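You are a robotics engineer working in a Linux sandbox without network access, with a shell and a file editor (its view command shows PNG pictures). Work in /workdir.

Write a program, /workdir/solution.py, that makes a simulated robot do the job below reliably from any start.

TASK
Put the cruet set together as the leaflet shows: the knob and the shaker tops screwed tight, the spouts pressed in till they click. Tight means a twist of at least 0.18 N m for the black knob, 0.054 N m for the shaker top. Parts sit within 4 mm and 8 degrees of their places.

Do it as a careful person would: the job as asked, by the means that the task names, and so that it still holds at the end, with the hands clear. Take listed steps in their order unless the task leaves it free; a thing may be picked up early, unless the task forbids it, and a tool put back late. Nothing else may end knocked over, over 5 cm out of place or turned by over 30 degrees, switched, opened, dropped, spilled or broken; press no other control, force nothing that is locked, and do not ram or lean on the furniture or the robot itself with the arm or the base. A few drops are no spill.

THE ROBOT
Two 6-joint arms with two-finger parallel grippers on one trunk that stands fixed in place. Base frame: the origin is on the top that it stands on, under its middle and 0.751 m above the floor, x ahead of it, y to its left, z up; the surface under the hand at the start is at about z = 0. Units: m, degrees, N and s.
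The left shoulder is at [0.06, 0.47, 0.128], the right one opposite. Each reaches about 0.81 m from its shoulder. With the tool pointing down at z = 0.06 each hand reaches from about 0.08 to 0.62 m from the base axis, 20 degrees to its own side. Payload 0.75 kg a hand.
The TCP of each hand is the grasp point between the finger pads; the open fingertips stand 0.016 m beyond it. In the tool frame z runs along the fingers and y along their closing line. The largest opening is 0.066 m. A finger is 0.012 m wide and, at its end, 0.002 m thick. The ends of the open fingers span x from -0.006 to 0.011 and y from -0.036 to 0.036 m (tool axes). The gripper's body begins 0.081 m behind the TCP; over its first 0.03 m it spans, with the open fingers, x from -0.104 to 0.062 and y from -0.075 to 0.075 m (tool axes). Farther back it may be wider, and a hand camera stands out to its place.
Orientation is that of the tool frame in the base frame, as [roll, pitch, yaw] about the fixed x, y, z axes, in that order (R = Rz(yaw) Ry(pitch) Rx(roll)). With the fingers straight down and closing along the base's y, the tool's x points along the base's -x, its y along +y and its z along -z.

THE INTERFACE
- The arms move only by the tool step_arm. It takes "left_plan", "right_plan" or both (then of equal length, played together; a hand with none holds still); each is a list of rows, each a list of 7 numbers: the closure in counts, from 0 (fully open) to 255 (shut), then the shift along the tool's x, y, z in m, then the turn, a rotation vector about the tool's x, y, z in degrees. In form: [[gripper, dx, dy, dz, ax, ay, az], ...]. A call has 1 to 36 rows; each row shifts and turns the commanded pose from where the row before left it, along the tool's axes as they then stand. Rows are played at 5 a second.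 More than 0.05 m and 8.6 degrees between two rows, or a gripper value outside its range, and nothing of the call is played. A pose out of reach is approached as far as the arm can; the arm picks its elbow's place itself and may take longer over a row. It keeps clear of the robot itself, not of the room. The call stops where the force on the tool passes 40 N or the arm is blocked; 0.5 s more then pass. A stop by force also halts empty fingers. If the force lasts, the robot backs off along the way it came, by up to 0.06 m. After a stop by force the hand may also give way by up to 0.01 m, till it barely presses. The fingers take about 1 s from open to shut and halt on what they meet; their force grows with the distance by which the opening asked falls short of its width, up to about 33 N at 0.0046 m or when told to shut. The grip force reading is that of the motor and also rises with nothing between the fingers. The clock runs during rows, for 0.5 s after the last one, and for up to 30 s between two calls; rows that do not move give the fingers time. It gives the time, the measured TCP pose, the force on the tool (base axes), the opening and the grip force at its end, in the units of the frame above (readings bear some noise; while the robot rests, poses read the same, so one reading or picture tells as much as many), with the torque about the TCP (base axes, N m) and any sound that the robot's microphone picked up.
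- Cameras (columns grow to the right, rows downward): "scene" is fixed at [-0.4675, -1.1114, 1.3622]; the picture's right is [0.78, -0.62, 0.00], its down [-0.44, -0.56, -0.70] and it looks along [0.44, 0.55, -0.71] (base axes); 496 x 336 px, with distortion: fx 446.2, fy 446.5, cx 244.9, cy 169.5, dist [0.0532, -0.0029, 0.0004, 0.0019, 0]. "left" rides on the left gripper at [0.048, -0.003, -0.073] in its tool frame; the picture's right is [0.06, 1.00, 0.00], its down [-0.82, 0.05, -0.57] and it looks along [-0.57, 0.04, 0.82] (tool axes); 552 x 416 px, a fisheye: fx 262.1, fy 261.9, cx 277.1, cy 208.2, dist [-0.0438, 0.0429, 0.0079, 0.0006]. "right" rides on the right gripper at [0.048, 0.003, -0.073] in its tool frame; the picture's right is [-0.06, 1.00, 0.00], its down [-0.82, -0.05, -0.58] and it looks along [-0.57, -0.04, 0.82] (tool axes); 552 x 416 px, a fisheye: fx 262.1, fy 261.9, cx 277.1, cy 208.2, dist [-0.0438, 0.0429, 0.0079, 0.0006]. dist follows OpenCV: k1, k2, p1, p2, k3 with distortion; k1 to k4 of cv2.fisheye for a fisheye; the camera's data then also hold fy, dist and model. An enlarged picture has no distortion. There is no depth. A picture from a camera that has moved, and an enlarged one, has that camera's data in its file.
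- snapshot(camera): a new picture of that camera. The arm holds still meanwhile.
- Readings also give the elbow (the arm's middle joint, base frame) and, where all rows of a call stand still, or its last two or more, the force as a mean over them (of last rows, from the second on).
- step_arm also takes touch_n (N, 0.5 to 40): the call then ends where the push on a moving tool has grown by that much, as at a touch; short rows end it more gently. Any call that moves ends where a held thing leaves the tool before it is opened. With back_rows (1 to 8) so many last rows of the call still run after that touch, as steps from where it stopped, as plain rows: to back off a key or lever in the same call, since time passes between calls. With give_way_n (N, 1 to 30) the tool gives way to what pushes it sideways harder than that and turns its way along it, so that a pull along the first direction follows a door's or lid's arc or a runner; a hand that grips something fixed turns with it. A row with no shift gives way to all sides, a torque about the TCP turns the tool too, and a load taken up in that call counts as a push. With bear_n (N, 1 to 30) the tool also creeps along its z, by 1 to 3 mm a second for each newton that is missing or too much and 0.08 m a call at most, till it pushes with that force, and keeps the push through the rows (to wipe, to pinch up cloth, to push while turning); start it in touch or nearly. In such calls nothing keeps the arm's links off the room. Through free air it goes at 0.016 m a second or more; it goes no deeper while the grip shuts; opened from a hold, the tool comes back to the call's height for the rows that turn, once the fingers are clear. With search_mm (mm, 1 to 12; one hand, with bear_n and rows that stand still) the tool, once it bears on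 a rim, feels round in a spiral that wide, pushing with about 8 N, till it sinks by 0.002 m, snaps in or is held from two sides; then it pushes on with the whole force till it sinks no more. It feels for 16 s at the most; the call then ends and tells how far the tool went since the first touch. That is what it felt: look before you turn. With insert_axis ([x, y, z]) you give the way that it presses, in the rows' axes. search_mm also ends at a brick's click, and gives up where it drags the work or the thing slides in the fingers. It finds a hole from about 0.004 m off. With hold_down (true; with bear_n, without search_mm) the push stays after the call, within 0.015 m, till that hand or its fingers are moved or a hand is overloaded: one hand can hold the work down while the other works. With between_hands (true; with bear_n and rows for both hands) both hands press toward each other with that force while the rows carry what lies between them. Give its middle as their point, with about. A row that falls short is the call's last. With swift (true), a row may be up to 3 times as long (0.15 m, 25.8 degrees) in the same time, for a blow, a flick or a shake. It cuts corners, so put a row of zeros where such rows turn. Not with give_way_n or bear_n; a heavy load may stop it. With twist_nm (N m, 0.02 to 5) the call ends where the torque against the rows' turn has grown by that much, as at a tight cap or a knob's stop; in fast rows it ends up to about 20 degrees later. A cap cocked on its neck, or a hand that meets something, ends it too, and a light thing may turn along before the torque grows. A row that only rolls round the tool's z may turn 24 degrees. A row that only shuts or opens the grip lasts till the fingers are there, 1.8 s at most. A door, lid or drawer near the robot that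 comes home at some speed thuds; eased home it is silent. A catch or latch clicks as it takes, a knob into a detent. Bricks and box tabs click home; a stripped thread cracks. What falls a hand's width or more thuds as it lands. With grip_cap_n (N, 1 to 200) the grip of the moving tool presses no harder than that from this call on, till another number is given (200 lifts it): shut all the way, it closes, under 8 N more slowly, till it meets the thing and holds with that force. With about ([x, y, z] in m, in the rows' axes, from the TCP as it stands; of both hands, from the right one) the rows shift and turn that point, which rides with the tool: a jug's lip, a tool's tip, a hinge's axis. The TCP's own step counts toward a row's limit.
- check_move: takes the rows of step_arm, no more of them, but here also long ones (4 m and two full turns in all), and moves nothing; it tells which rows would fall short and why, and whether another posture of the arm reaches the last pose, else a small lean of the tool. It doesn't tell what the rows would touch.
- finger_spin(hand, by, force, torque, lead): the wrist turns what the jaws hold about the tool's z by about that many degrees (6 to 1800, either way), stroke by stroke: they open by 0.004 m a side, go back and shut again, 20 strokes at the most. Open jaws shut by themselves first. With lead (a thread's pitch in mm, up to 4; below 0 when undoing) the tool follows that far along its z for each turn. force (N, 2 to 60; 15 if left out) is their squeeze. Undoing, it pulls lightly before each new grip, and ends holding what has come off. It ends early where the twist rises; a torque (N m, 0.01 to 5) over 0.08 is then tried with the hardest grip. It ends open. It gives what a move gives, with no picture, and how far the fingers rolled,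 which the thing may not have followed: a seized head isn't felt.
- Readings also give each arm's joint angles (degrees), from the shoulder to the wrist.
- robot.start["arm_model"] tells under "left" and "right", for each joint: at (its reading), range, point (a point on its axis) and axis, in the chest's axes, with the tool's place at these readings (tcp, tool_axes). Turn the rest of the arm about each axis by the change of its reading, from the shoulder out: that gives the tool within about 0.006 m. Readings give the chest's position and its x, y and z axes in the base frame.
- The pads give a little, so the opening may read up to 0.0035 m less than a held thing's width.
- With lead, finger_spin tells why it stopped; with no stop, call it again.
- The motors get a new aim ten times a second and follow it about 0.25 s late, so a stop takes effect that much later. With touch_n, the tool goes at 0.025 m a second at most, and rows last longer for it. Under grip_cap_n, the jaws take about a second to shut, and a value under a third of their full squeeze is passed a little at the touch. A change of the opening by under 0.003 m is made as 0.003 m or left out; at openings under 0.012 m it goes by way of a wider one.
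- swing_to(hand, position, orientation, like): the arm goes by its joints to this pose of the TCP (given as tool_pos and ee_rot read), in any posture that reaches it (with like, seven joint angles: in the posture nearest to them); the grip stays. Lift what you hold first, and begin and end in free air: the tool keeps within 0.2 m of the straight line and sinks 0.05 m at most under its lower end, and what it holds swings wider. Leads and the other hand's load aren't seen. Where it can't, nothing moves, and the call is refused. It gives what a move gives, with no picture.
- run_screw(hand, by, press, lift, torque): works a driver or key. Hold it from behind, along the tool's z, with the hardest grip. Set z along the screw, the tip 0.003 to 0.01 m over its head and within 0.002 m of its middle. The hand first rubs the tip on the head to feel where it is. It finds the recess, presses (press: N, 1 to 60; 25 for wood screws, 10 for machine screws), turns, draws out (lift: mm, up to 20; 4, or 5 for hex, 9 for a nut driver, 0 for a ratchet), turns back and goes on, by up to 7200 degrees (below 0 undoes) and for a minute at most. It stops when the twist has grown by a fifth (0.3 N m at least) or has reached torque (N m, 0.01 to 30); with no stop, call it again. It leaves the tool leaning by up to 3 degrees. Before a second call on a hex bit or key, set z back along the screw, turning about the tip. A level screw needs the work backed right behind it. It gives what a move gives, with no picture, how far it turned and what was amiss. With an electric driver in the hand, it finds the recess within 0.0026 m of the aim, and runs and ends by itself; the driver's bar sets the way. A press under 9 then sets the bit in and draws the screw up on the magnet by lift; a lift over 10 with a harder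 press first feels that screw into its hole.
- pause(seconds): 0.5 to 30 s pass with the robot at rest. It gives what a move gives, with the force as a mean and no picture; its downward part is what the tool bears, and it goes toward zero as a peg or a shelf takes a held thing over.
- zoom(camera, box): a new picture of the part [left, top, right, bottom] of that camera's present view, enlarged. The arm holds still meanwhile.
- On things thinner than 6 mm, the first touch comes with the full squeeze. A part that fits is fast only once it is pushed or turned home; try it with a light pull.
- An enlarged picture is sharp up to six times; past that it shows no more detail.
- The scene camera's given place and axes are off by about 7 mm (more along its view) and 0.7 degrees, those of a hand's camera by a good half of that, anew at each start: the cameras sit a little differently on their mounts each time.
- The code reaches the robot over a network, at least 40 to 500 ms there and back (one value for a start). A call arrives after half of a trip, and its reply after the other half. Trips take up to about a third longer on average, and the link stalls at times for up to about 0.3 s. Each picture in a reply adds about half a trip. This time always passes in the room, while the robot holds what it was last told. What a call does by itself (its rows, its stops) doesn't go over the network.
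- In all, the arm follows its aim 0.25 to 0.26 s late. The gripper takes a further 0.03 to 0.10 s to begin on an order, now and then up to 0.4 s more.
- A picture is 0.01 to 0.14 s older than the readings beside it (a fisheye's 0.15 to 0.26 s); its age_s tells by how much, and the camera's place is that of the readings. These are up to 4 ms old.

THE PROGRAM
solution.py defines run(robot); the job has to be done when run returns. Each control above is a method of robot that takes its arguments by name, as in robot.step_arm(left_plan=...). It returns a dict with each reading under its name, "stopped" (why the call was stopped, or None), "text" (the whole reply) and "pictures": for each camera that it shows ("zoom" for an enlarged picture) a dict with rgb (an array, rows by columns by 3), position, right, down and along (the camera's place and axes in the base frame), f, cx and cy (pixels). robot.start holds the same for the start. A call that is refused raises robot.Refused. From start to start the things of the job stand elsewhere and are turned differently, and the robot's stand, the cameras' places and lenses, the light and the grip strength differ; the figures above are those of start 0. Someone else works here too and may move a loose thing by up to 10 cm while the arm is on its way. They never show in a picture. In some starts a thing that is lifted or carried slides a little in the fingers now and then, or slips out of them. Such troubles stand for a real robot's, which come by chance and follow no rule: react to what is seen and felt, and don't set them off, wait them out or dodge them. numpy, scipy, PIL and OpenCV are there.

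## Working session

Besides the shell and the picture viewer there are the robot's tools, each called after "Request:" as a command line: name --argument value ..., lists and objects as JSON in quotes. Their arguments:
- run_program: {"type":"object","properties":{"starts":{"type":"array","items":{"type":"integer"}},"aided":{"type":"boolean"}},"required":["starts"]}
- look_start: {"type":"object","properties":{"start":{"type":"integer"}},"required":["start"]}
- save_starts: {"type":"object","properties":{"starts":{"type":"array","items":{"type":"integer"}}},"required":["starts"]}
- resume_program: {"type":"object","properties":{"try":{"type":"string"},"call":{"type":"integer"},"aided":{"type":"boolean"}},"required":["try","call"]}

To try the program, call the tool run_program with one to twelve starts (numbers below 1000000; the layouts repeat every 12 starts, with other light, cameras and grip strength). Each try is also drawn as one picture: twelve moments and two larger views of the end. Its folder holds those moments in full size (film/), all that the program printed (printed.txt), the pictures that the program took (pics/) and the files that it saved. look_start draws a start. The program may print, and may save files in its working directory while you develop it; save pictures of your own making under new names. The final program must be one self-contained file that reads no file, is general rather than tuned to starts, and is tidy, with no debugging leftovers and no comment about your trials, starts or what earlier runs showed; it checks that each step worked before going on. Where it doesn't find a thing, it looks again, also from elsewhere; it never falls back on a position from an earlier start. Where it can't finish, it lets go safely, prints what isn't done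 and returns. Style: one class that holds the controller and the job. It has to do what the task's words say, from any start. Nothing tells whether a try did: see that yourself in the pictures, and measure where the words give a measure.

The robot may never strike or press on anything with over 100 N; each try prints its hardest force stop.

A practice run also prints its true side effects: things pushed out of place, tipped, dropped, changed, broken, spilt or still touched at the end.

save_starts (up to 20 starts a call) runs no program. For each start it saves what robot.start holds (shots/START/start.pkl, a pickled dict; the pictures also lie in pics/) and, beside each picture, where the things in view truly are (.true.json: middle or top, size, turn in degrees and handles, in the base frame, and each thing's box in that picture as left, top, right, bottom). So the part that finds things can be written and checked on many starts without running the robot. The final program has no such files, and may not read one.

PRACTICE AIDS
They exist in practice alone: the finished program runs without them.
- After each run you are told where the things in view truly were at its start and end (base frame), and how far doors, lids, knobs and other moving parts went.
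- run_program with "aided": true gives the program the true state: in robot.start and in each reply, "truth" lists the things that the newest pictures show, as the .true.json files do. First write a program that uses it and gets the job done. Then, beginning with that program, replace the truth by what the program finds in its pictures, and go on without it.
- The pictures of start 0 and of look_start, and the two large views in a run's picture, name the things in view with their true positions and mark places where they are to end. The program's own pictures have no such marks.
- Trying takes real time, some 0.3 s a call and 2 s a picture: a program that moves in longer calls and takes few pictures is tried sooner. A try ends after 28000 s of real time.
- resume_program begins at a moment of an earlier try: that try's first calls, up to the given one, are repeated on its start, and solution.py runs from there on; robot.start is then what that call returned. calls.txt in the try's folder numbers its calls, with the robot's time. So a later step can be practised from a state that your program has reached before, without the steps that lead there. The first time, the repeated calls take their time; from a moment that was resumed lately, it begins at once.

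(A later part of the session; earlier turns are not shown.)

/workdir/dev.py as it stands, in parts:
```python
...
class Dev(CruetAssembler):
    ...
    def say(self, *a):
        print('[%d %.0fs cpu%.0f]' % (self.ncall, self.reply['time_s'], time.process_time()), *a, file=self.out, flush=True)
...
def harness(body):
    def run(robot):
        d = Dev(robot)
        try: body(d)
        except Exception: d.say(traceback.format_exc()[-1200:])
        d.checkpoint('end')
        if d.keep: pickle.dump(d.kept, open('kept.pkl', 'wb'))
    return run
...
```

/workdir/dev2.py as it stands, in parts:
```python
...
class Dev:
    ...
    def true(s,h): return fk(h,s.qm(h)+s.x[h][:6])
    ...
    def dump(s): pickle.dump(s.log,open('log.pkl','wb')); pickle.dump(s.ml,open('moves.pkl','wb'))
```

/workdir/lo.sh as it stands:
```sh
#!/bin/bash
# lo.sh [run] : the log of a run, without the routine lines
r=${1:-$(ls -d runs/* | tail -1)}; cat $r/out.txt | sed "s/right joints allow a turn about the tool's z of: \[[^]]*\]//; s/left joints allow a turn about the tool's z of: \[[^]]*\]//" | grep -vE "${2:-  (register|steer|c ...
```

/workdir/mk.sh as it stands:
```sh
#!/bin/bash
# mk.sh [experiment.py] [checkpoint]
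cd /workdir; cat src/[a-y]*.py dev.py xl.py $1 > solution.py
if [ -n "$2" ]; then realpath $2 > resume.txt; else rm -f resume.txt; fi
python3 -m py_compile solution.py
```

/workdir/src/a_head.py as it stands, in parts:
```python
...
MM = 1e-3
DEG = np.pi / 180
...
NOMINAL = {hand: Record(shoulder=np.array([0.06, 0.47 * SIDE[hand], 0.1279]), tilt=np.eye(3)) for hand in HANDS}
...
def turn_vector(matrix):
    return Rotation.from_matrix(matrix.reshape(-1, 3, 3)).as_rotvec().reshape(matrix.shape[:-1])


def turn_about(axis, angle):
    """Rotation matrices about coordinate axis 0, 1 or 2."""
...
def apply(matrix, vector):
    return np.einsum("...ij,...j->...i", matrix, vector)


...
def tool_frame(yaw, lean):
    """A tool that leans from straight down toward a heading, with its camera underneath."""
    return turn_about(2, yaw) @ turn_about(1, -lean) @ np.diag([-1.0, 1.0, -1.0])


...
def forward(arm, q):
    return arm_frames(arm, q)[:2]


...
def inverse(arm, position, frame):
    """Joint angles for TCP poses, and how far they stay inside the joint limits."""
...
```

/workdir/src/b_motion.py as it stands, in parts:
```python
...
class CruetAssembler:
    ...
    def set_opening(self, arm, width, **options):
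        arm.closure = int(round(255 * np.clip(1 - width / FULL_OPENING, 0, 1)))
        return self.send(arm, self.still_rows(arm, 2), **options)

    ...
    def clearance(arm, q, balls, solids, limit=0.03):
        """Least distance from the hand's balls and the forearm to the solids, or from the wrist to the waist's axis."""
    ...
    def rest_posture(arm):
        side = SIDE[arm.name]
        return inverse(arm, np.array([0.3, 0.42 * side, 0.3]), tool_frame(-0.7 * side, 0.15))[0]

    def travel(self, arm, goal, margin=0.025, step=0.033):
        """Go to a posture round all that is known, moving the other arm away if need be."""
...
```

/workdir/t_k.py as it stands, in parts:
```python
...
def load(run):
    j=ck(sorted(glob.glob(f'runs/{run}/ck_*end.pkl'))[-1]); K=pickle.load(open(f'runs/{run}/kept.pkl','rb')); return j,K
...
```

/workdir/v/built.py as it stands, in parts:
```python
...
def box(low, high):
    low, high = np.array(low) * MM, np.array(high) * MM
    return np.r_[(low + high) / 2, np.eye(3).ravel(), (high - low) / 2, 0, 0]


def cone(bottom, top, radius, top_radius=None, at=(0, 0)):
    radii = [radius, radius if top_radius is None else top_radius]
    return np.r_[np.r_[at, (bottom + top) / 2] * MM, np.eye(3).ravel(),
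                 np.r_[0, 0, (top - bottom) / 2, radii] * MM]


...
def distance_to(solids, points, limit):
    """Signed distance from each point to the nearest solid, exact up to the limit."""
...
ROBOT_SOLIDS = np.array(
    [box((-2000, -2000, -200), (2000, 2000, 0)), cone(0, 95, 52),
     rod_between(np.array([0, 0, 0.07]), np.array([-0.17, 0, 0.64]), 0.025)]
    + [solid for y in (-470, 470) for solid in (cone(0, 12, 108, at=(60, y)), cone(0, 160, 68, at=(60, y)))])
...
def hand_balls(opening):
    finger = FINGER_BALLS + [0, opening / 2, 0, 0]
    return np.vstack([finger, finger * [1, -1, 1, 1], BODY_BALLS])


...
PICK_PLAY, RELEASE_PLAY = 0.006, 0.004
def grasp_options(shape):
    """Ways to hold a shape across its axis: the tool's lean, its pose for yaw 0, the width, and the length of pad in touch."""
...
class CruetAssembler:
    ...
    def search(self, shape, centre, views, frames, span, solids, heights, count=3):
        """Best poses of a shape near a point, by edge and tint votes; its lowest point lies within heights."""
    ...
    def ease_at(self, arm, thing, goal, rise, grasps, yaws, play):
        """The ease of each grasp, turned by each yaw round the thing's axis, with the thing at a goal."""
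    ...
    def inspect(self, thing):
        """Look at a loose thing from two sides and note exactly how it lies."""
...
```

```bash
cd /workdir && cat dev.py xl.py x4.py lib.py t_inv.py; ls; ls runs | tail -30
```

```text
# ---- development harness (not part of the final program)
import re, os, pickle, json, time, traceback, copy
np.set_printoptions(precision=2, suppress=True, linewidth=190)
cv2.setNumThreads(1)
class Dev(CruetAssembler):
    keep = True; kept = []
    def __init__(self, robot):
        self.ncall = 0; self.truth = {}; self.trace = []; self.tracing = True; self.out = open('out.txt', 'w')
        self.note_truth(robot.start)
        if os.path.exists('/workdir/resume.txt'):
            state = pickle.load(open(open('/workdir/resume.txt').read().strip(), 'rb'))
            self.__dict__.update(state); self.trace = []; self.robot = robot; self.resumed = True
            self.rebind()
        else:
            self.resumed = False
            super().__init__(robot)
    def rebind(self):
        for v in self.views: v.slack = scatter(.3)
        for a in self.arms: a.lens.slack = scatter(1.5); a.__dict__.setdefault('push', 0.0)
        self.__dict__.setdefault('fitted', [])
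        for t in self.things.values(): t.shape = SHAPES[t.shape.name]
    def note_truth(self, reply):
        for t in reply.get('truth') or []:
            L = self.truth.setdefault(t['name'], [])
            L[:] = [u for u in L if t['name'] in ('shaker top', 'pouring spout') and norm(np.array(u['centre']) - t['centre']) > .015] + [t]
    def say(self, *a):
        print('[%d %.0fs cpu%.0f]' % (self.ncall, self.reply['time_s'], time.process_time()), *a, file=self.out, flush=True)
    def call(self, name, **k):
        self.ncall += 1
        r = super().call(name, **k); self.note_truth(r)
        snd = [l for l in r['text'].split('\n') if re.search('sound|click|thud|crack|microph|heard', l, re.I)]
        if snd: self.say('SOUND', snd, [k for k in r if not re.match('left|right', k)])
        if r.get('stopped') or 'out of reach' in r['text']:
            self.say('STOP', name, r.get('stopped'), '|', ' '.join(l for l in r['text'].split('\n') if not re.match(r'(left|right)_|time_s|chest|truth', l))[:500], *[np.degrees(a.reading) for a in self.arms])
        return r
    def checkpoint(self, tag):
        state = {k: v for k, v in self.__dict__.items() if k not in ('robot', 'out', 'resumed', 'trace')}
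        pickle.dump(state, open('ck_%04d_%s.pkl' % (self.ncall, tag), 'wb'))
        self.flush_trace()
    def picture(self, view, fit, solids, shift=0, size=260):
        sh = fit.shape; c = middle_of(fit); rad = sh.reach * 1.3 + .004
        if view.dist is None:
            rays = bearings(view, np.array([[276., 276], [276, 0], [0, 276], [276, 552], [552, 276]])) @ view.frame.T; r2 = np.tan(angle_between(rays[1:], rays[0]).mean()) * norm(c - view.centre)
            if r2 < rad: c = view.centre + rays[0] * norm(c - view.centre); rad = r2
        ax = frame_along(c - view.centre); m = np.linspace(-rad, rad, size); P = c - m[None, :, None] * ax[:, 0] - m[:, None, None] * ax[:, 1]
        im = (255 * (self.sample(view.rgb, project(view, P))[:, :, ::-1] / 255.) ** .7).astype(np.uint8).copy()
        p = self.seen_outline(fit, view, solids)[0] + shift
        l = (p - view.centre) @ ax; uv = -l[:, :2] / l[:, 2:] * norm(c - view.centre) / rad * (size - 1) / 2 + (size - 1) / 2
        for q in uv: cv2.circle(im, tuple(np.round(q * 16).astype(int).tolist()), 14, (255, 0, 255), -1, cv2.LINE_AA, 4)
        return im
    def show(self, fit, views, solids, tag):
        for v, (sft, _), t in zip(views, fit.shifts, fit.tally):
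            im = self.picture(v, fit, solids, sft)
            cv2.putText(im, '%d %s %s %s %.2f' % (self.ncall, tag, fit.shape.name, v.arm.name[0], t[0] / (t[1] + 1e-9)), (2, 11), 0, .4, (0, 255, 255), 1); self.trace.append(im)
    def refine(self, thing, views, solids, *a, **k):
        import sys
        fit = super().refine(thing, views, solids, *a, **k); who = sys._getframe(1).f_code.co_name
        if who == 'look_again': who = sys._getframe(2).f_code.co_name
        fit.dev = (views, solids) if who in ('fit_near', '<listcomp>') else None
        if self.tracing and who not in ('fit_near', '<listcomp>', '<genexpr>', 'find_boards'):
            self.show(fit, views, solids, who[:8])
            if self.keep: self.kept.append((self.ncall, who, thing.shape.name, thing.position, thing.frame, [Record(**vars(v)) for v in views], solids, a))
            self.say('  ', who, thing.shape.name, 'sup %.2f n %.0f' % (fit.support, fit.tally[:, 1].sum()), 'd', (middle_of(fit) - middle_of(thing)) / MM, 'rot', turn_vector(fit.frame @ thing.frame.T) / DEG, 'sh', np.round(norm(np.array([u[0] for u in fit.shifts])) / MM, 1), 'sd', np.sqrt(np.diag(fit.spread))[:3] / MM)
        return fit
    def fit_near(self, shape, centre, *a, **k):
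        import sys
        fit = super().fit_near(shape, centre, *a, **k); who = sys._getframe(1).f_code.co_name
        if fit is not None:
            views, solids = fit.dev; fit.dev = None
            if self.tracing and who != 'find_things':
                self.show(fit, views, solids, who[:8])
                self.say('  ', who, shape.name, 'merit %.2f sup %.2f tint %.2f' % (fit.merit, fit.support, fit.tint), 'd', (middle_of(fit) - centre) / MM, 'tilt %.1f' % (angle_between(fit.frame[:, 2], UP) / DEG))
        return fit
    def flush_trace(self):
        for k in range(0, len(self.trace), 24):
            ims = self.trace[k:k + 24]; ims = ims + [0 * ims[0]] * (-len(ims) % 6)
            cv2.imwrite('trace%d.jpg' % (k // 24), np.vstack([np.hstack(ims[i:i + 6]) for i in range(0, len(ims), 6)]), [1, 88])
    def pick(self, thing, g):
        self.say('pick', thing.name, g.arm.name, 'lean', g.lean, 'h %.0f touch %.0f merit %.2f' % (g.height / MM, g.touch / MM, g.merit), 'z', (thing.frame @ g.frame)[:, 2])
        super().pick(thing, g); self.say('  width %.1f force %.1f' % (g.arm.opening / MM, self.reply[g.arm.name + '_finger_force']))
    def lower(self, arm, seat, height, step, *a, **k):
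        r = super().lower(arm, seat, height, step, *a, **k); t = arm.held.thing
        self.say('  lower to %.1f short %.1f' % (height / MM, r / MM), 'off', ((t.position - seat.position) @ self.things['stand'].frame)[:2] / MM, 'F', self.reply.get(arm.name + '_mean force', self.reply[arm.name + '_ft_force']))
        return r
    def steer(self, arm, position, frame, *a, **k):
        n = self.ncall; super().steer(arm, position, frame, *a, **k); self.say('  steer', self.ncall - n, (self.pose(arm)[0] - position) / MM)
    def film(self, arm, centre, radius, tag=''):
        v = self.zoom(arm, centre, radius); ax = frame_along(centre - v.centre); m = np.linspace(-radius, radius, 260)
        im = (255 * (self.sample(v.rgb, project(v, centre - m[None, :, None] * ax[:, 0] - m[:, None, None] * ax[:, 1]))[:, :, ::-1] / 255.) ** .7).astype(np.uint8).copy()
        cv2.putText(im, '%d %s' % (self.ncall, tag), (2, 11), 0, .4, (0, 255, 0), 1); self.trace.append(im); return v
def harness(body):
    def run(robot):
        d = Dev(robot)
        try: body(d)
        except Exception: d.say(traceback.format_exc()[-1200:])
        d.checkpoint('end')
        if d.keep: pickle.dump(d.kept, open('kept.pkl', 'wb'))
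    return run
def logged_circle(self, arm, seat, height, radius):
    r = CruetAssembler.circle(self, arm, seat, height, radius); t = arm.held.thing
    self.say('  circle %.1f at %.1f short %.1f' % (radius / MM, height / MM, r / MM), 'off', ((t.position - seat.position) @ self.things['stand'].frame)[:2] / MM, 'F', self.reply[arm.name + '_ft_force']); return r
Dev.circle = logged_circle
def short_text(r): return ' '.join(l for l in r['text'].split('\n') if not re.match(r'(left|right)_|time_s|chest|truth', l))[:400]
def state(d, arm, tag, r=None):
    p, F = d.pose(arm); rp = d.reply
    d.say(tag, 'tcp', p / MM, 'roll %.0f' % (d.joints(arm)[5] / DEG), 'w %.1f' % (arm.opening / MM), 'F', rp[arm.name + '_ft_force'], 'T', rp[arm.name + '_ft_torque'], short_text(r) if r else '')

def logged_twist(self, arm):
    r = CruetAssembler.twist(self, arm); self.twists = getattr(self, 'twists', []) + [r]; return r
def logged_tighten(self, arm, axis, stroke, push):
    self.twists = []; r = CruetAssembler.tighten(self, arm, axis, stroke, push); t = arm.held.thing
    self.say('  tighten push', push, 'turned %.0f' % (r[0] / DEG), r[1], np.array(self.twists), 'off', (t.position - axis) / MM, 'F', self.reply[arm.name + '_ft_force']); return r
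def logged_plan_strokes(self, part):
    g = CruetAssembler.plan_strokes(self, part); self.say('  strokes', g.arm.name, 'lean', g.lean, 'h %.0f touch %.0f stroke %.0f' % (g.height / MM, g.touch / MM, g.stroke / DEG)); return g
def logged_plan_handover(self, thing, first, seconds):
    p = CruetAssembler.plan_handover(self, thing, first, seconds)
    self.say('  handover', first.arm.name, first.lean, 'h %.0f' % (first.height / MM), '->', p and (p.grasp.lean, round(p.grasp.height / MM), forward(first.arm, p.posture)[0])); return p
Dev.twist, Dev.tighten, Dev.plan_strokes, Dev.plan_handover = logged_twist, logged_tighten, logged_plan_strokes, logged_plan_handover

def put(d, name, goal=0.0):
    t = d.things[name]; d.say('=====', name); d.inspect(t); seat = d.seat_of(name)
    arm = d.fetch(t, seat, seat.depth + HOVER); d.checkpoint(name[:3] + name[-1] + '_held'); rest(d, arm, name)
def rest(d, arm, name):
    t = d.things[name]; seat = d.line_up(arm, name)
    if t.shape.name in THREADS:
        a = d.start_thread(arm, seat); d.say('first turn', a / DEG); d.screw_tight(t, a)
    else:
        d.feed(arm, seat, 0)
        if t.shape.name == 'spout': d.press_in(arm, seat)
        d.release(arm)
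    s = d.seat_of(name); t.position, t.frame = s.position, s.frame; d.fitted.append(name); d.checkpoint(name[:3] + name[-1] + '_done')
def add(d, name, c):
    d.things[name] = Record(name=name, shape=shape_of(name), position=np.array(c) - shape_of(name).middle, frame=np.eye(3))
def body(d):
    for n in ('sugar', 'top 1', 'top 2'): put(d, n)
run = harness(body)
# offline loader: builds the solution's namespace from src/
import os,glob
os.environ['OPENBLAS_NUM_THREADS']='1'
for _f in sorted(glob.glob('/workdir/src/*.py')): pass
exec(compile(''.join(open(f).read() for f in sorted(glob.glob('/workdir/src/[a-y]*.py'))),'/workdir/v/built.py','exec'))
open('/workdir/v/built.py','w').write(''.join(open(f).read() for f in sorted(glob.glob('/workdir/src/[a-y]*.py'))))
import pickle,sys,time,json
np.set_printoptions(precision=2,suppress=True,linewidth=190); cv2.setNumThreads(1)
def fake(start):
    return CruetAssembler(Record(start=pickle.load(open(f'/workdir/shots/{start}/start.pkl','rb'))))
def hcat(ims):
    h=max(i.shape[0] for i in ims); return np.hstack([np.pad(i,((0,h-i.shape[0]),(0,2),(0,0))) for i in ims])
def vcat(ims):
    w=max(i.shape[1] for i in ims); return np.vstack([np.pad(i,((0,2),(0,w-i.shape[1]),(0,0))) for i in ims])
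def grid(ims,n): return vcat([hcat(ims[i:i+n]) for i in range(0,len(ims),n)])
def bright(rgb): return (255*(rgb[:,:,::-1]/255.)**.7).astype(np.uint8).copy()
def ck(path):
    j=CruetAssembler.__new__(CruetAssembler); j.__dict__.update(pickle.load(open(path,'rb')))
    for v in j.views: v.slack=scatter(.3)
    for a in j.arms: a.lens.slack=scatter(1.5); a.__dict__.setdefault('push', 0.0)
    j.__dict__.setdefault('fitted', [])
    for t in j.things.values(): t.shape=SHAPES[t.shape.name]
    return j
def survey_ck(s): return ck(f'/workdir/sv/{s}.pkl')
NAMES={'cruet stand':'stand','holed rack':'rack','wooden stem':'stem','white collar':'collar','oil bottle':'oil','vinegar bottle':'vinegar','salt caster':'salt','pepper caster':'pepper','sugar caster':'sugar','mustard pot':'pot','blue liner':'liner','mustard lid':'lid','mustard dipper':'dipper','black knob':'knob','pouring spout':'spout','shaker top':'top'}
def draw(j,view,fit,size=220,solids=None,zoom=1.35,rad=None):
    sh=fit.shape; c=fit.position+fit.frame@sh.middle; ax=frame_along(c-view.centre); rad=rad or sh.reach*zoom
    m=np.linspace(-rad,rad,size); P=c+m[None,:,None]*ax[:,0]*-1+m[:,None,None]*ax[:,1]*-1
    im=bright(j.sample(view.rgb,project(view,P)))
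    p,t,w=(a[0] for a in outline(sh,((view.centre-fit.position)@fit.frame)[None])); p=fit.position+p[w>0]@fit.frame.T
    ok=j.unblocked(view,p,ROBOT_SOLIDS if solids is None else solids)
    l=(p-view.centre)@ax; uv=-l[:,:2]/l[:,2:]*norm(c-view.centre)/rad*(size-1)/2+(size-1)/2
    for q,o in zip(uv,ok): cv2.circle(im,tuple(np.round(q*16).astype(int).tolist()),12,(255,0,255) if o else (128,64,0),-1,cv2.LINE_AA,4)
    return im
def label(im,t): cv2.putText(im,t,(2,11),0,.38,(0,255,255),1); return im
from t_fit2 import *
for s in map(int,sys.argv[1:]):
    j=survey_ck(s); j.log=[]; j.measure_light(j.views); t0=time.process_time()
    j.fixtures=[j.find_leaflet(j.marks)]; g=j.table_grid(j.views)
    j.find_boards(g); miss=j.find_things(LARGE_THINGS,g,3)+j.find_things(SMALL_THINGS,g); L=j.fixtures[0][0]
    print('start',s,'cpu %.0f'%(time.process_time()-t0),miss,'leaflet',L[:3],'yaw %.0f w %.2f'%(np.arctan2(-L[4],L[7])/DEG,2*L[13]))
    ims=[]; o=[]
    for name in LARGE_THINGS+SMALL_THINGS:
        if name in miss: continue
        T=[t for n,L in j.truth.items() for t in L if NAMES[n]==shape_of(name).name]; f=j.things[name]
        d=min([norm(middle_of(f)-to_cal(s,t['centre'])) for t in T],default=0)/MM
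        tl=angle_between(f.frame[:,2],UP)/DEG
        rival=max([u.merit for u in j.log if u.shape is f.shape and all(norm(middle_of(u)-middle_of(w))>.015 for w in j.things.values() if w.shape is f.shape)],default=0)
        o.append('%s %.0f/%.0f%s%s'%(name[:3]+name[-1]*(name[-1] in'123'),f.merit*100,rival*100,' T%.0f'%tl if tl>4 else '',' D%.0f!'%d if d>3 else ''))
        ims+=[label(draw(j,v,f,150,j.scenery([name])),name) for v in j.best_views(j.views,middle_of(f),j.scenery([name]),2)]
    print('   ',', '.join(o),flush=True)
    cv2.imwrite(f"v/inv{s}.png",grid(ims,12)); pickle.dump(j.__dict__,open(f'sv/{s}_inv.pkl','wb'))
__pycache__
cal1.py
cam.py
conv.py
dev.py
dev2.py
devlib.py
dumplog.py
e1.py
e2.py
e3.py
e4.py
e5.py
e6.py
e7.py
fitq.py
kin.py
lagfit.py
lib.py
lo.sh
mk.sh
mkres.py
mont.py
pics
rect.py
resume.txt
runs
sfm.py
shots
solution.py
src
src_old
start0
sv
t_b.py
t_balls.py
t_cal.py
t_cal2.py
t_cal3.py
t_cal4.py
t_col.py
t_dim.py
t_dry.py
t_fit.py
t_fit2.py
t_inv.py
t_inv0.py
t_k.py
t_o2.py
t_opt.py
t_opt2.py
t_ortho.py
t_plan.py
t_prof.py
t_r.py
t_s2.py
t_shots.py
t_survey.py
t_votes.py
v
x1.py
x2.py
x3.py
x4.py
xl.py
013_start1
013_start10
013_start11
013_start2
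013_start3
013_start4
013_start5
013_start6
013_start7
013_start8
013_start9
014_start9
015_start9
016_start0
017_start0
018_start0
019_start0
020_start0
021_start0
022_start0
023_start0
024_start0
025_start0
026_start0
027_start0
028_start0
029_start0
030_start0
031_start0
032_start0
```

```bash
cd /workdir && ./lo.sh runs/032_start0 | head -40; python3 - <<'E'
import json
for s in range(12):
    try: T=json.load(open(f'/workdir/shots/{s}/pics/000_scene.true.json'))
    except Exception as e:
        import glob; print(glob.glob(f'/workdir/shots/{s}/*')+glob.glob(f'/workdir/shots/{s}/pics/*')); break
    L=T if isinstance(T,list) else T.get('things',T)
    if s==0: print(L[0])
    near=[(round(((t['centre'][0]-.06)**2+(abs(t['centre'][1])-.47)**2)**.5,3),t['name'],t['centre']) for t in L]
    print(s,sorted(near)[:2])
E
```

```text
[532 970s cpu0] ===== sugar
[536 978s cpu1]    inspect sugar merit 0.63 sup 0.78 tint 0.66 d [-1.24  0.18 -0.71] tilt 90.1
[536 978s cpu2]   handover right 105 h 33 -> (-30, 46, array([0.43, 0.01, 0.19]))
[536 978s cpu2] pick sugar right lean 105 h 33 touch 13 merit 0.73 z [-0.26 -0.01 -0.97]
[540 983s cpu2] STOP step_arm None | right hand out of reach, approached as far as the arm can: row 1 (row 1: the arm would meet the robot's body; short by 0.007 m and 1.0 degrees)  [ -25.04   21.64  
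[540 983s cpu2] 
    ~~~~~~~~~~~~^^^^^^^^^^
  File "solution.py", line 1754, in pick
    self.reach_for(thing, grasp, grasp.retreat, belief((2.5, 2.5, 1), 0.7))
    ~~~~~~~~~~~~~~^^^^^^^^^^^^^^^^^^^^^^^^^^^^^^^^^^^^^^^^^^^^^^^^^^^^^^^^^
  File "solution.py", line 1736, in reach_for
    self.steer(arm, *self.grasp_pose(thing, grasp, 0.7 * grasp.retreat), 1.5 * MM)
    ~~~~~~~~~~^^^^^^^^^^^^^^^^^^^^^^^^^^^^^^^^^^^^^^^^^^^^^^^^^^^^^^^^^^^^^^^^^^^^
  File "solution.py", line 2142, in steer
    n = self.ncall; super().steer(arm, position, frame, *a, **k); self.say('  steer', self.ncall - n, (self.pose(arm)[0] - position) / MM)
                    ~~~~~~~~~~~~~^^^^^^^^^^^^^^^^^^^^^^^^^^^^^^^
  File "solution.py", line 1711, in steer
    self.move_straight(arm, position, frame, step)
    ~~~~~~~~~~~~~~~~~~^^^^^^^^^^^^^^^^^^^^^^^^^^^^
  File "solution.py", line 795, in move_straight
    self.follow(arm, self.straight_path(arm, position, frame, step), free)
    ~~~~~~~~~~~^^^^^^^^^^^^^^^^^^^^^^^^^^^^^^^^^^^^^^^^^^^^^^^^^^^^^^^^^^^
  File "solution.py", line 778, in follow
    raise Setback("the %s arm was stopped: %s" % (arm.name, self.reply["stopped"]))
<run_path>.Setback: the right arm was stopped: None

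ck_0540_end.pkl {'name': 'cruet stand', 'centre': [0.282, 0.007, 0.091], 'size': [0.24, 0.15, 0.182], 'yaw': -92.0, 'tilt': 0, 'foot_top_z': [0.0, 0.182], 'box': [188, 138, 241, 196]}
0 [(0.14, 'sugar caster', [0.12, -0.344, 0.018]), (0.205, 'mustard dipper', [0.219, -0.34, 0.05])]
1 [(0.201, 'pouring spout', [0.132, -0.282, 0.012]), (0.205, 'mustard dipper', [0.219, -0.34, 0.05])]
2 [(0.148, 'pouring spout', [0.146, -0.35, 0.012]), (0.205, 'mustard dipper', [0.219, -0.34, 0.05])]
3 [(0.161, 'sugar caster', [0.131, -0.326, 0.018]), (0.205, 'mustard dipper', [0.219, -0.34, 0.05])]
4 [(0.191, 'pouring spout', [0.117, -0.288, 0.012]), (0.205, 'mustard dipper', [0.219, -0.34, 0.05])]
5 [(0.16, 'pouring spout', [0.16, -0.345, 0.011]), (0.181, 'white collar', [0.237, 0.431, 0.012])]
6 [(0.21, 'mustard dipper', [0.214, -0.327, 0.05]), (0.221, 'pouring spout', [0.136, -0.262, 0.012])]
7 [(0.205, 'mustard dipper', [0.219, -0.34, 0.05]), (0.228, 'wooden stem', [0.274, 0.39, 0.058])]
8 [(0.205, 'mustard dipper', [0.219, -0.34, 0.05]), (0.221, 'pouring spout', [0.182, -0.286, 0.022])]
9 [(0.172, 'pouring spout', [0.171, -0.339, 0.013]), (0.205, 'mustard dipper', [0.219, -0.34, 0.05])]
10 [(0.191, 'pouring spout', [0.122, -0.289, 0.012]), (0.205, 'mustard dipper', [0.219, -0.34, 0.05])]
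11 [(0.176, 'pouring spout', [0.157, -0.323, 0.012]), (0.205, 'mustard dipper', [0.219, -0.34, 0.05])]
```

```bash
cd /workdir && cat > x5.py <<'E'
def rows_to(arm, qs, start):
    P, F = forward(arm.nominal, np.vstack([start, qs])); back = np.swapaxes(F[:-1], 1, 2)
    return [[0] + r for r in np.hstack([apply(back, np.diff(P, axis=0)), turn_vector(back @ F[1:]) / DEG]).tolist()]
def body(d):
    L, R = d.arms; rng = np.random.default_rng(1); out = []
    d.travel(R, inverse(R, np.array([0.25, -0.33, 0.2]), tool_frame(0.0, 0.0))[0])
    d.travel(L, d.rest_posture(L))
    n = 0
    while n < 260:
        a = rng.uniform(20, 100) * DEG; r = rng.uniform(0.11, 0.24)
        p = np.array([.06 + r * np.cos(a), -.47 + r * np.sin(a), rng.uniform(0.015, 0.08)])
        F = tool_frame(rng.uniform(0, 2 * np.pi), rng.uniform(-35, 35) * DEG) @ turn_about(2, rng.normal(0, .3))
        q, s = inverse(R.nominal, p, F)
        if s < 3 * DEG: continue
        Rn = Record(**vars(R.nominal))
        gap = d.clearance(Rn, q, hand_balls(0.05), ROBOT_SOLIDS[1:], 0.1)
        pos, fr = forward(Rn, q); b = hand_balls(0.05); c = pos + b[:, :3] @ fr.T
        gap = (distance_to(ROBOT_SOLIDS[1:], c, 0.2) - b[:, 3]).min()
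        if gap < 0 or gap > 0.07: continue
        up, s2 = inverse(R.nominal, p + [0.06 * np.cos(a), 0.06 * np.sin(a), 0.05], F)
        if s2 < 3 * DEG or abs(up[5] - R.command[5]) > 170 * DEG: continue
        r = d.robot.check_move(right_plan=rows_to(R, np.array([up, q]), R.command)); d.ncall += 1
        out.append((q, gap, r['text'])); n += 1
        if n < 8: d.say(q / DEG, gap, r['text'][:600], [k for k in r])
    pickle.dump(out, open('map.pkl', 'wb'))
run = harness(body)
E
./mk.sh x5.py runs/029_start0/ck_0532_pepr_done.pkl
```

```text
(no output)
```

Request:
resume_program --try "029_start0" --call 532

```text
start 0: the program ran to its end; ended at 1017 s after 262 calls; force stops 0; side effects: none; picture: runs/033_start0/film.png
truly, at the start (base frame, m): cruet stand middle [0.282, 0.007, 0.091], turned -92.0 degrees; holed rack middle [0.376, 0.29, 0.036], turned -90.0 degrees; wooden stem middle [0.274, 0.39, 0.058], turned -90.0 degrees; white collar middle [0.269, 0.325, 0.015], turned -90.0 degrees; oil bottle middle [0.419, -0.165, 0.064], turned 56.0 degrees; vinegar bottle middle [0.437, -0.453, 0.022], turned -177.0 degrees; salt caster middle [0.339, -0.18, 0.044], turned -75.0 degrees; pepper caster middle [0.324, -0.256, 0.044], turned 153.0 degrees; sugar caster middle [0.12, -0.344, 0.018], turned -87.0 degrees; mustard pot middle [0.49, -0.246, 0.018], turned -88.0 degrees; blue liner middle [0.257, 0.211, 0.037], turned 113.0 degrees; mustard lid middle [0.205, 0.168, 0.018], turned -93.0 degrees; mustard dipper middle [0.219, -0.34, 0.05], turned -90.0 degrees; black knob middle [0.269, 0.26, 0.027], turned -90.0 degrees; pouring spout middle [0.285, -0.339, 0.022], turned -114.0 degrees; pouring spout middle [0.251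, -0.241, 0.022], turned 102.0 degrees
truly, at the end (base frame, m): cruet stand middle [0.26, 0.011, 0.091], turned -95.0 degrees; holed rack middle [0.26, 0.01, 0.04], turned -95.0 degrees; wooden stem middle [0.272, 0.009, 0.113], turned 153.0 degrees; white collar middle [0.272, 0.009, 0.166], turned -79.0 degrees; oil bottle middle [0.298, 0.078, 0.068], turned -5.0 degrees; vinegar bottle middle [0.289, -0.064, 0.068], turned -151.0 degrees; salt caster middle [0.23, 0.092, 0.048], turned -14.0 degrees; pepper caster middle [0.224, 0.04, 0.048], turned 47.0 degrees; sugar caster middle [0.12, -0.344, 0.018], turned -87.0 degrees; mustard pot middle [0.49, -0.246, 0.018], turned -88.0 degrees; blue liner middle [0.257, 0.211, 0.037], turned 114.0 degrees; mustard lid middle [0.205, 0.168, 0.018], turned -93.0 degrees; mustard dipper middle [0.219, -0.34, 0.05], turned -90.0 degrees; black knob middle [0.272, 0.009, 0.188], turned -134.0 degrees; pouring spout middle [0.298, 0.078, 0.134], turned -139.0 degrees; pouring spout middle [0.289, -0.064, 0.134], turned -39.0 degrees
```

```bash
cd /workdir && ./lo.sh | head -12; cat > t_map.py <<'E'
from lib import *
import re,collections
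M=pickle.load(open('runs/033_start0/map.pkl','rb'))
print(collections.Counter(re.sub(r'[\d.]+','#',t)[:150] for q,g,t in M).most_common(6))
bad=np.array(['meet' in t for q,g,t in M]); g=np.array([m[1] for m in M])/MM
for lo in range(0,70,5): k=(g>=lo)&(g<lo+5); print(lo,k.sum(),bad[k].sum())
E
python3 t_map.py
```

```text
[535 984s cpu1] [107.89 -25.96 153.5  -21.13  56.86 119.69] 0.013149571663094196 every row is in reach ['stopped', 'text', 'every row is in reach', 'pictures']
[536 984s cpu1] [ 70.32 -14.17 150.94 -35.67  47.77 -72.53] 0.05329158899969456 every row is in reach ['stopped', 'text', 'every row is in reach', 'pictures']
[537 984s cpu1] [ 37.56 -33.4  152.89  -1.06  60.98 -45.56] 0.0164941386348521 right hand would fall short: row 2 (row 2: the arm would meet the robot's body; short by 0.011 m and 0.0 degrees; no clea
[538 984s cpu1] [ 94.59 -35.55 156.49 -13.86  40.65  26.06] 0.043818389647219916 every row is in reach ['stopped', 'text', 'every row is in reach', 'pictures']
[539 984s cpu1] [  6.28 -17.23 143.54  15.88  61.11  48.84] 0.05489105381501778 every row is in reach ['stopped', 'text', 'every row is in reach', 'pictures']
[540 984s cpu1] [ 56.78   5.97 133.91  -2.96  69.36 150.63] 0.05770955125388357 every row is in reach ['stopped', 'text', 'every row is in reach', 'pictures']
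[541 984s cpu1] [ 36.66 -12.08 147.4  -18.34  44.27 -77.2 ] 0.06526550631539163 every row is in reach ['stopped', 'text', 'every row is in reach', 'pictures']
ck_0794_end.pkl [('every row is in reach', 188), ("right hand would fall short: row # (row #: the arm would meet the robot's body; short by # m and # degrees; no clear posture reaches the last pose fro", 55), ('right hand would fall short: row #, # (row #: joint # at its end (# is at the shoulder); short by # m and # degrees; another posture of the arm reache', 15), ('right hand would fall short: row #, # (row #: joint # at its end (# is at the shoulder); short by # m and # degrees; no clear posture reaches the last', 2)]
0 18 14
5 16 11
10 15 11
15 18 9
20 24 6
25 16 2
30 19 1
35 19 0
40 28 1
45 21 0
50 19 0
55 15 0
60 20 0
65 12 0
```

```bash
cd /workdir && cat >> t_map.py <<'E'
M=[m for m in M if 'at its end' not in m[2]]
bad=np.array(['meet' in t for q,g,t in M]); Q=np.array([m[0] for m in M]); N=NOMINAL['right']
short=np.array([float(re.search(r'short by ([\d.]+) m',t).group(1)) if 'meet' in t else 0 for q,g,t in M])
P,F=forward(N,Q); b=hand_balls(.066); C=P[:,None]+b[:,:3]@np.swapaxes(F,1,2)
def score(gap):
    th=np.sort(gap); e=[((gap<=t)!=bad).sum() for t in th]; return min(e), th[np.argmin(e)]/MM, gap[bad].max()/MM, gap[~bad].min()/MM, (gap[~bad]<gap[bad].max()).sum()
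for H in (60,80,100,130,160,200):
    print('cone',H,score((distance_to(np.array([cone(0,H,68,at=(60,-470))]),C,.3)-b[:,3]).min(1)), 'box',score((distance_to(np.array([box((60-68,-470-68,0),(60+68,-470+68,H))]),C,.3)-b[:,3]).min(1)))
gap=(distance_to(np.array([cone(0,160,68,at=(60,-470))]),C,.3)-b[:,3])
for k in np.argsort(-gap.min(1)*bad)[:14]: i=gap[k].argmin(); print(Q[k]/DEG,'gap %.0f short %.0f'%(gap[k,i]/MM,short[k]/MM),b[i]/MM,(C[k,i]-N.shoulder*[1,1,0])/MM)
print()
for k in np.argsort(gap.min(1)+bad)[:10]: i=gap[k].argmin(); print(Q[k]/DEG,'gap %.0f'%(gap[k,i]/MM),b[i]/MM,(C[k,i]-N.shoulder*[1,1,0])/MM)
E
python3 t_map.py | tail -32
```

```text
65 12 0
cone 60 (np.int64(9), np.float64(39.12356549180024), np.float64(47.181826534770885), np.float64(36.82750547420011), np.int64(29)) box (np.int64(19), np.float64(24.78956864389613), np.float64(35.41027207266463), np.float64(9.076163715288782), np.int64(36))
cone 80 (np.int64(15), np.float64(30.240784481522883), np.float64(42.95055920426751), np.float64(26.375896397519345), np.int64(36)) box (np.int64(20), np.float64(14.185141574132707), np.float64(31.541895465534708), np.float64(8.546193565180234), np.int64(48))
cone 100 (np.int64(18), np.float64(21.3025034952578), np.float64(41.472738742463854), np.float64(9.927597118248393), np.int64(55)) box (np.int64(24), np.float64(12.718676492712527), np.float64(28.364215576358717), np.float64(-3.8790738077920937), np.int64(66))
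cone 130 (np.int64(22), np.float64(19.48080609376506), np.float64(41.472738742463854), np.float64(0.7013944145265668), np.int64(70)) box (np.int64(33), np.float64(8.207376326260736), np.float64(19.689819670262782), np.float64(-5.2672570066869016), np.int64(54))
cone 160 (np.int64(24), np.float64(19.48080609376506), np.float64(41.472738742463854), np.float64(0.7013944145265668), np.int64(77)) box (np.int64(34), np.float64(8.207376326260736), np.float64(16.02025135560815), np.float64(-13.55894724989256), np.int64(49))
cone 200 (np.int64(26), np.float64(19.48080609376506), np.float64(41.472738742463854), np.float64(-26.935277602365908), np.int64(84)) box (np.int64(34), np.float64(0.45974626853041234), np.float64(16.02025135560815), np.float64(-27.663119219159704), np.int64(56))
[  29.31  -18.46  158.1    36.25   31.04 -112.87] gap 41 short 3 [ 14.  69. -92.   8.] [84.16 81.96 85.02]
[ 61.97 -23.38 159.07 -24.93  32.82  86.96] gap 35 short 7 [ 14. -69. -92.   8.] [83.65 72.2  97.37]
[ 37.95  -3.8  145.82  -2.32  72.47   5.96] gap 33 short 29 [ 7.42 34.55 14.5   1.4 ] [61.41 81.87 19.56]
[ 43.09 -17.49 149.78 -13.5   59.6  139.49] gap 29 short 10 [-14. -69. -78.   8.] [ 68.98  79.75 117.62]
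[ 66.97 -13.62 147.2   -4.39  71.86  -8.26] gap 29 short 7 [ 52.   0. -80.  12.] [ 57.97  91.97 141.39]
[ 46.14 -27.97 148.42   4.93  69.3   19.48] gap 27 short 5 [ 52.   0. -80.  12.] [ 50.83  93.89 160.78]
[ 53.31 -21.47 149.78 -15.36  68.66 -12.32] gap 25 short 17 [ 19.67  49.23 -44.    10.53] [60.93 83.51 97.91]
[ 27.52 -27.25 161.57   1.98  33.62   2.87] gap 25 short 13 [ 52.   0. -80.  12.] [89.76 53.96 84.47]
[ 69.86 -18.6  153.6   -2.05  57.11 -18.05] gap 22 short 4 [ 52.   0. -80.  12.] [ 53.79  86.67 112.89]
[ 92.76 -26.31 151.18   4.    66.16  22.65] gap 22 short 4 [ 52.   0. -80.  12.] [-33.64  96.02 144.8 ]
[ 50.9   -7.52 144.71   3.15  77.36  16.76] gap 20 short 39 [  7.42 -34.55  14.5    1.4 ] [69.86 55.51 45.35]
[ 39.85 -17.73 154.23  -6.17  46.86 -88.99] gap 19 short 5 [-14.  69. -78.   8.] [72.96 61.59 96.11]
[120.62 -18.09 156.39 -27.63  46.08 108.39] gap 19 short 9 [ 14. -69. -92.   8.] [-25.73  91.69 103.13]
[ 73.85 -16.37 149.77 -15.76  70.58 161.5 ] gap 19 short 22 [ -92.   -9. -108.   18.] [ 71.12  60.44 186.5 ]

[ 64.69 -37.28 160.62  33.52  50.67  69.15] gap 1 [-14. -69. -92.   8.] [ -2.97  76.64 123.93]
[100.22 -34.88 158.29 -36.41  57.98 118.43] gap 1 [ 14. -69. -92.   8.] [ 22.02  74.29 133.67]
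[ 40.9  -38.72 152.71   0.93  63.71 153.39] gap 4 [ -92.   -9. -108.   18.] [ 58.34   9.24 181.69]
[ 53.28 -33.94 150.68  -8.17  63.52 -98.16] gap 5 [-14.  69. -78.   8.] [ 60.2   54.12 154.44]
[ 69.51 -26.69 151.53  12.84  50.88 142.47] gap 5 [ -92.   -9. -108.   18.] [ 50.64  75.9  147.55]
[ 52.79 -37.77 152.76   4.26  63.13 -55.69] gap 8 [ 14.  69. -78.   8.] [ 15.74  82.72 153.2 ]
[ 93.67 -14.59 148.77  -7.58  61.93 161.65] gap 9 [ -92.   -9. -108.   18.] [ 30.81  89.93 163.78]
[ 83.53 -32.15 153.91   1.61  61.24 -20.46] gap 12 [ 52.   0. -80.  12.] [ 24.69  88.47 138.29]
[107.89 -25.96 153.5  -21.13  56.86 119.69] gap 13 [-14. -69. -92.   8.] [ -2.34  89.12 139.12]
[ 40.45 -30.52 149.38  -2.89  61.62 -96.82] gap 14 [-14.  69. -78.   8.] [ 69.71  57.61 150.57]
```

```bash
cd /workdir && cat > t_map2.py <<'E'
from lib import *
import re
M=pickle.load(open('runs/033_start0/map.pkl','rb')); M=[m for m in M if 'at its end' not in m[2]]
bad=np.array(['meet' in t for q,g,t in M]); Q=np.array([m[0] for m in M]); N=NOMINAL['right']
P,F=forward(N,Q); b=hand_balls(.066); C=P[:,None]+b[:,:3]@np.swapaxes(F,1,2)
def score(gap):
    th=np.sort(gap); e=[((gap<=t)!=bad).sum() for t in th]; return int(min(e)), int((gap[~bad]<gap[bad].max()).sum()), round(gap[bad].max()/MM), round(gap[~bad].min()/MM)
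R=[]
for H in (12,30,50,60,70,80,90,100):
    for r in (40,68,80,90,100,110):
        for cx in (-20,-10,0,10):
            R.append((score((distance_to(np.array([cone(0,H,r,at=(60+cx,-470))]),C,.3)-b[:,3]).min(1)),'cone',H,r,cx))
            for ry in (r-20,r,r+20): R.append((score((distance_to(np.array([box((60+cx-r,-470-ry,0),(60+cx+r,-470+ry,H))]),C,.3)-b[:,3]).min(1)),'box',H,r,ry,cx))
for r in sorted(R)[:6]+sorted(R,key=lambda r:r[0][1])[:6]: print(r)
E
python3 t_map2.py
```

```text
((8, 24, 6, -2), 'cone', 80, 100, 10)
((8, 25, 27, 15), 'cone', 60, 90, 0)
((8, 26, 36, 25), 'cone', 60, 80, 0)
((8, 31, -4, -13), 'cone', 90, 110, 10)
((8, 32, 45, 33), 'cone', 70, 68, 0)
((9, 25, 50, 39), 'cone', 50, 68, 0)
((14, 15, 68, 57), 'box', 50, 40, 40, -10)
((13, 16, 29, 18), 'cone', 60, 80, 10)
((13, 17, 44, 32), 'cone', 50, 68, 10)
((12, 19, 95, 82), 'box', 30, 40, 20, -20)
((15, 19, 78, 65), 'cone', 30, 40, 10)
((11, 19, 41, 30), 'cone', 60, 68, 10)
```

```bash
cd /workdir && cat > x5.py <<'E'
def rows_to(arm, qs, start, cl=0):
    P, F = forward(arm.nominal, np.vstack([start, qs])); back = np.swapaxes(F[:-1], 1, 2)
    return [[cl] + r for r in np.hstack([apply(back, np.diff(P, axis=0)), turn_vector(back @ F[1:]) / DEG]).tolist()]
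def body(d):
    L, R = d.arms; rng = np.random.default_rng(1); out = []
    d.travel(R, inverse(R, np.array([0.25, -0.33, 0.2]), tool_frame(0.0, 0.0))[0])
    t = d.things['sugar']; d.inspect(t); d.travel(R, inverse(R, np.array([0.25, -0.33, 0.2]), tool_frame(0.0, 0.0))[0])
    d.say('errors', R.errors[:6] / DEG, R.errors[12:15] / MM, t.position, t.frame[:, 2])
    grasps, yaws = grasp_options(t.shape), np.arange(24) * 15 * DEG
    merit, P, F = d.ease_at(R, t, t, 0.025, grasps, yaws, PICK_PLAY)
    idx = np.argwhere(np.isfinite(merit)); d.say(len(idx))
    d.set_opening(R, 0.048)
    for g, y in idx[rng.permutation(len(idx))[:220]]:
        q = inverse(R, P[g, y] - np.array([[0.03], [0]]) * F[g, y][:, 2], np.array([F[g, y]] * 2))[0] - R.errors[:6]
        qs = np.vstack([np.linspace(R.command, q[0] - [0, .25, 0, 0, 0, 0], 8)[1:], q])
        r = d.robot.check_move(right_plan=rows_to(R, qs, R.command, R.closure)); d.ncall += 1
        out.append((q, grasps[g].lean, grasps[g].height, F[g, y], merit[g, y], r['text']))
    pickle.dump(out, open('map.pkl', 'wb'))
run = harness(body)
E
./mk.sh x5.py runs/029_start0/ck_0532_pepr_done.pkl
```

```text
(no output)
```

Request:
resume_program --try "029_start0" --call 532

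```text
start 0: the program ran to its end; ended at 1005 s after 123 calls; force stops 0; side effects: none; picture: runs/034_start0/film.png
truly, at the start (base frame, m): cruet stand middle [0.282, 0.007, 0.091], turned -92.0 degrees; holed rack middle [0.376, 0.29, 0.036], turned -90.0 degrees; wooden stem middle [0.274, 0.39, 0.058], turned -90.0 degrees; white collar middle [0.269, 0.325, 0.015], turned -90.0 degrees; oil bottle middle [0.419, -0.165, 0.064], turned 56.0 degrees; vinegar bottle middle [0.437, -0.453, 0.022], turned -177.0 degrees; salt caster middle [0.339, -0.18, 0.044], turned -75.0 degrees; pepper caster middle [0.324, -0.256, 0.044], turned 153.0 degrees; sugar caster middle [0.12, -0.344, 0.018], turned -87.0 degrees; mustard pot middle [0.49, -0.246, 0.018], turned -88.0 degrees; blue liner middle [0.257, 0.211, 0.037], turned 113.0 degrees; mustard lid middle [0.205, 0.168, 0.018], turned -93.0 degrees; mustard dipper middle [0.219, -0.34, 0.05], turned -90.0 degrees; black knob middle [0.269, 0.26, 0.027], turned -90.0 degrees; pouring spout middle [0.285, -0.339, 0.022], turned -114.0 degrees; pouring spout middle [0.251, -0.241, 0.022], turned 102.0 degrees
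truly, at the end (base frame, m): cruet stand middle [0.26, 0.011, 0.091], turned -95.0 degrees; holed rack middle [0.26, 0.01, 0.04], turned -95.0 degrees; wooden stem middle [0.272, 0.009, 0.113], turned 153.0 degrees; white collar middle [0.272, 0.009, 0.166], turned -79.0 degrees; oil bottle middle [0.298, 0.078, 0.068], turned -5.0 degrees; vinegar bottle middle [0.289, -0.064, 0.068], turned -151.0 degrees; salt caster middle [0.23, 0.092, 0.048], turned -14.0 degrees; pepper caster middle [0.224, 0.04, 0.048], turned 47.0 degrees; sugar caster middle [0.12, -0.344, 0.018], turned -87.0 degrees; mustard pot middle [0.49, -0.246, 0.018], turned -88.0 degrees; blue liner middle [0.257, 0.211, 0.037], turned 114.0 degrees; mustard lid middle [0.205, 0.168, 0.018], turned -93.0 degrees; mustard dipper middle [0.219, -0.34, 0.05], turned -90.0 degrees; black knob middle [0.272, 0.009, 0.188], turned -134.0 degrees; pouring spout middle [0.298, 0.078, 0.134], turned -139.0 degrees; pouring spout middle [0.289, -0.064, 0.134], turned -39.0 degrees
```

```bash
cd /workdir && ./lo.sh | head; cat > t_map3.py <<'E'
from lib import *
import re,collections
M=pickle.load(open('runs/034_start0/map.pkl','rb'))
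D=collections.defaultdict(list)
for q,lean,h,F,m,t in M:
    s=re.findall(r'short by ([\d.]+) m',t); D[(lean,round(np.arcsin(F[2,1])/DEG/15)*15)].append('%d:%s'%(h/MM,'ok' if 'every' in t else ('M' if 'meet' in t else 'J')+str(int(float(s[-1])*1000))))
for k in sorted(D): print(k,' '.join(sorted(D[k])))
E
python3 t_map3.py
```

```text
[537 985s cpu2]    inspect sugar merit 0.64 sup 0.81 tint 0.72 d [-0.71  1.08 -1.6 ] tilt 90.4
[538 990s cpu2] errors [-0.22 -0.8  -0.05  0.46  1.06  0.74] [-0.22 -0.83 -1.37] [ 0.15 -0.34  0.02] [-1.   -0.06 -0.01]
[538 990s cpu2] 116
ck_0655_end.pkl (-135, -15) 26:ok 26:ok 33:ok 33:ok 39:ok 39:ok 45:ok
(-135, 0) 26:ok 26:ok 33:M11 33:M5 39:M14 45:M22
(-135, 15) 26:M11 26:M18 33:M21 33:M28 39:M4
(-120, -15) 26:ok 26:ok 33:ok 39:ok 45:M4 51:M10 58:M15
(-120, 0) 26:M16 26:M22 33:M26 33:M32 39:M6 45:M14
(-120, 15) 26:M16 26:M21 33:M23 39:M29
(-105, -15) 26:ok 33:ok 39:M7 45:M12 51:M14
(-105, 0) 26:M13 26:M7 33:M13 33:M18 39:M16 45:M20
(-105, 15) 26:M30 33:M34 39:M37
(-90, -30) 26:ok 33:ok 39:ok 45:ok 51:ok
(-90, -15) 26:M15 26:M9 33:M12 33:M18 39:M15 39:M21 45:M15 45:M22 51:M15 51:M21
(-90, 0) 26:M17 26:M21
(-75, -15) 26:M20 33:M20 39:M26 45:M5 51:M11
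(75, 15) 26:M20 33:M26 39:M3 45:M9 51:M14
(90, 15) 26:M13 26:M18 33:M14 33:M20 39:M14 39:M22 45:M15 45:M22 51:M23 51:M29 58:M6
(90, 30) 26:ok 33:ok 39:ok 45:ok 51:ok
(105, 0) 26:M13 26:M7 33:M12 33:M16 39:M14 45:M16
(105, 15) 26:ok 33:M6 39:M10 45:M13 51:M13
(120, 0) 26:M23 26:M30 33:M31 33:M7 39:M7 45:M13
(120, 15) 26:ok 33:ok 39:ok 45:M5 51:M9 58:M12
(135, 15) 58:M7
```

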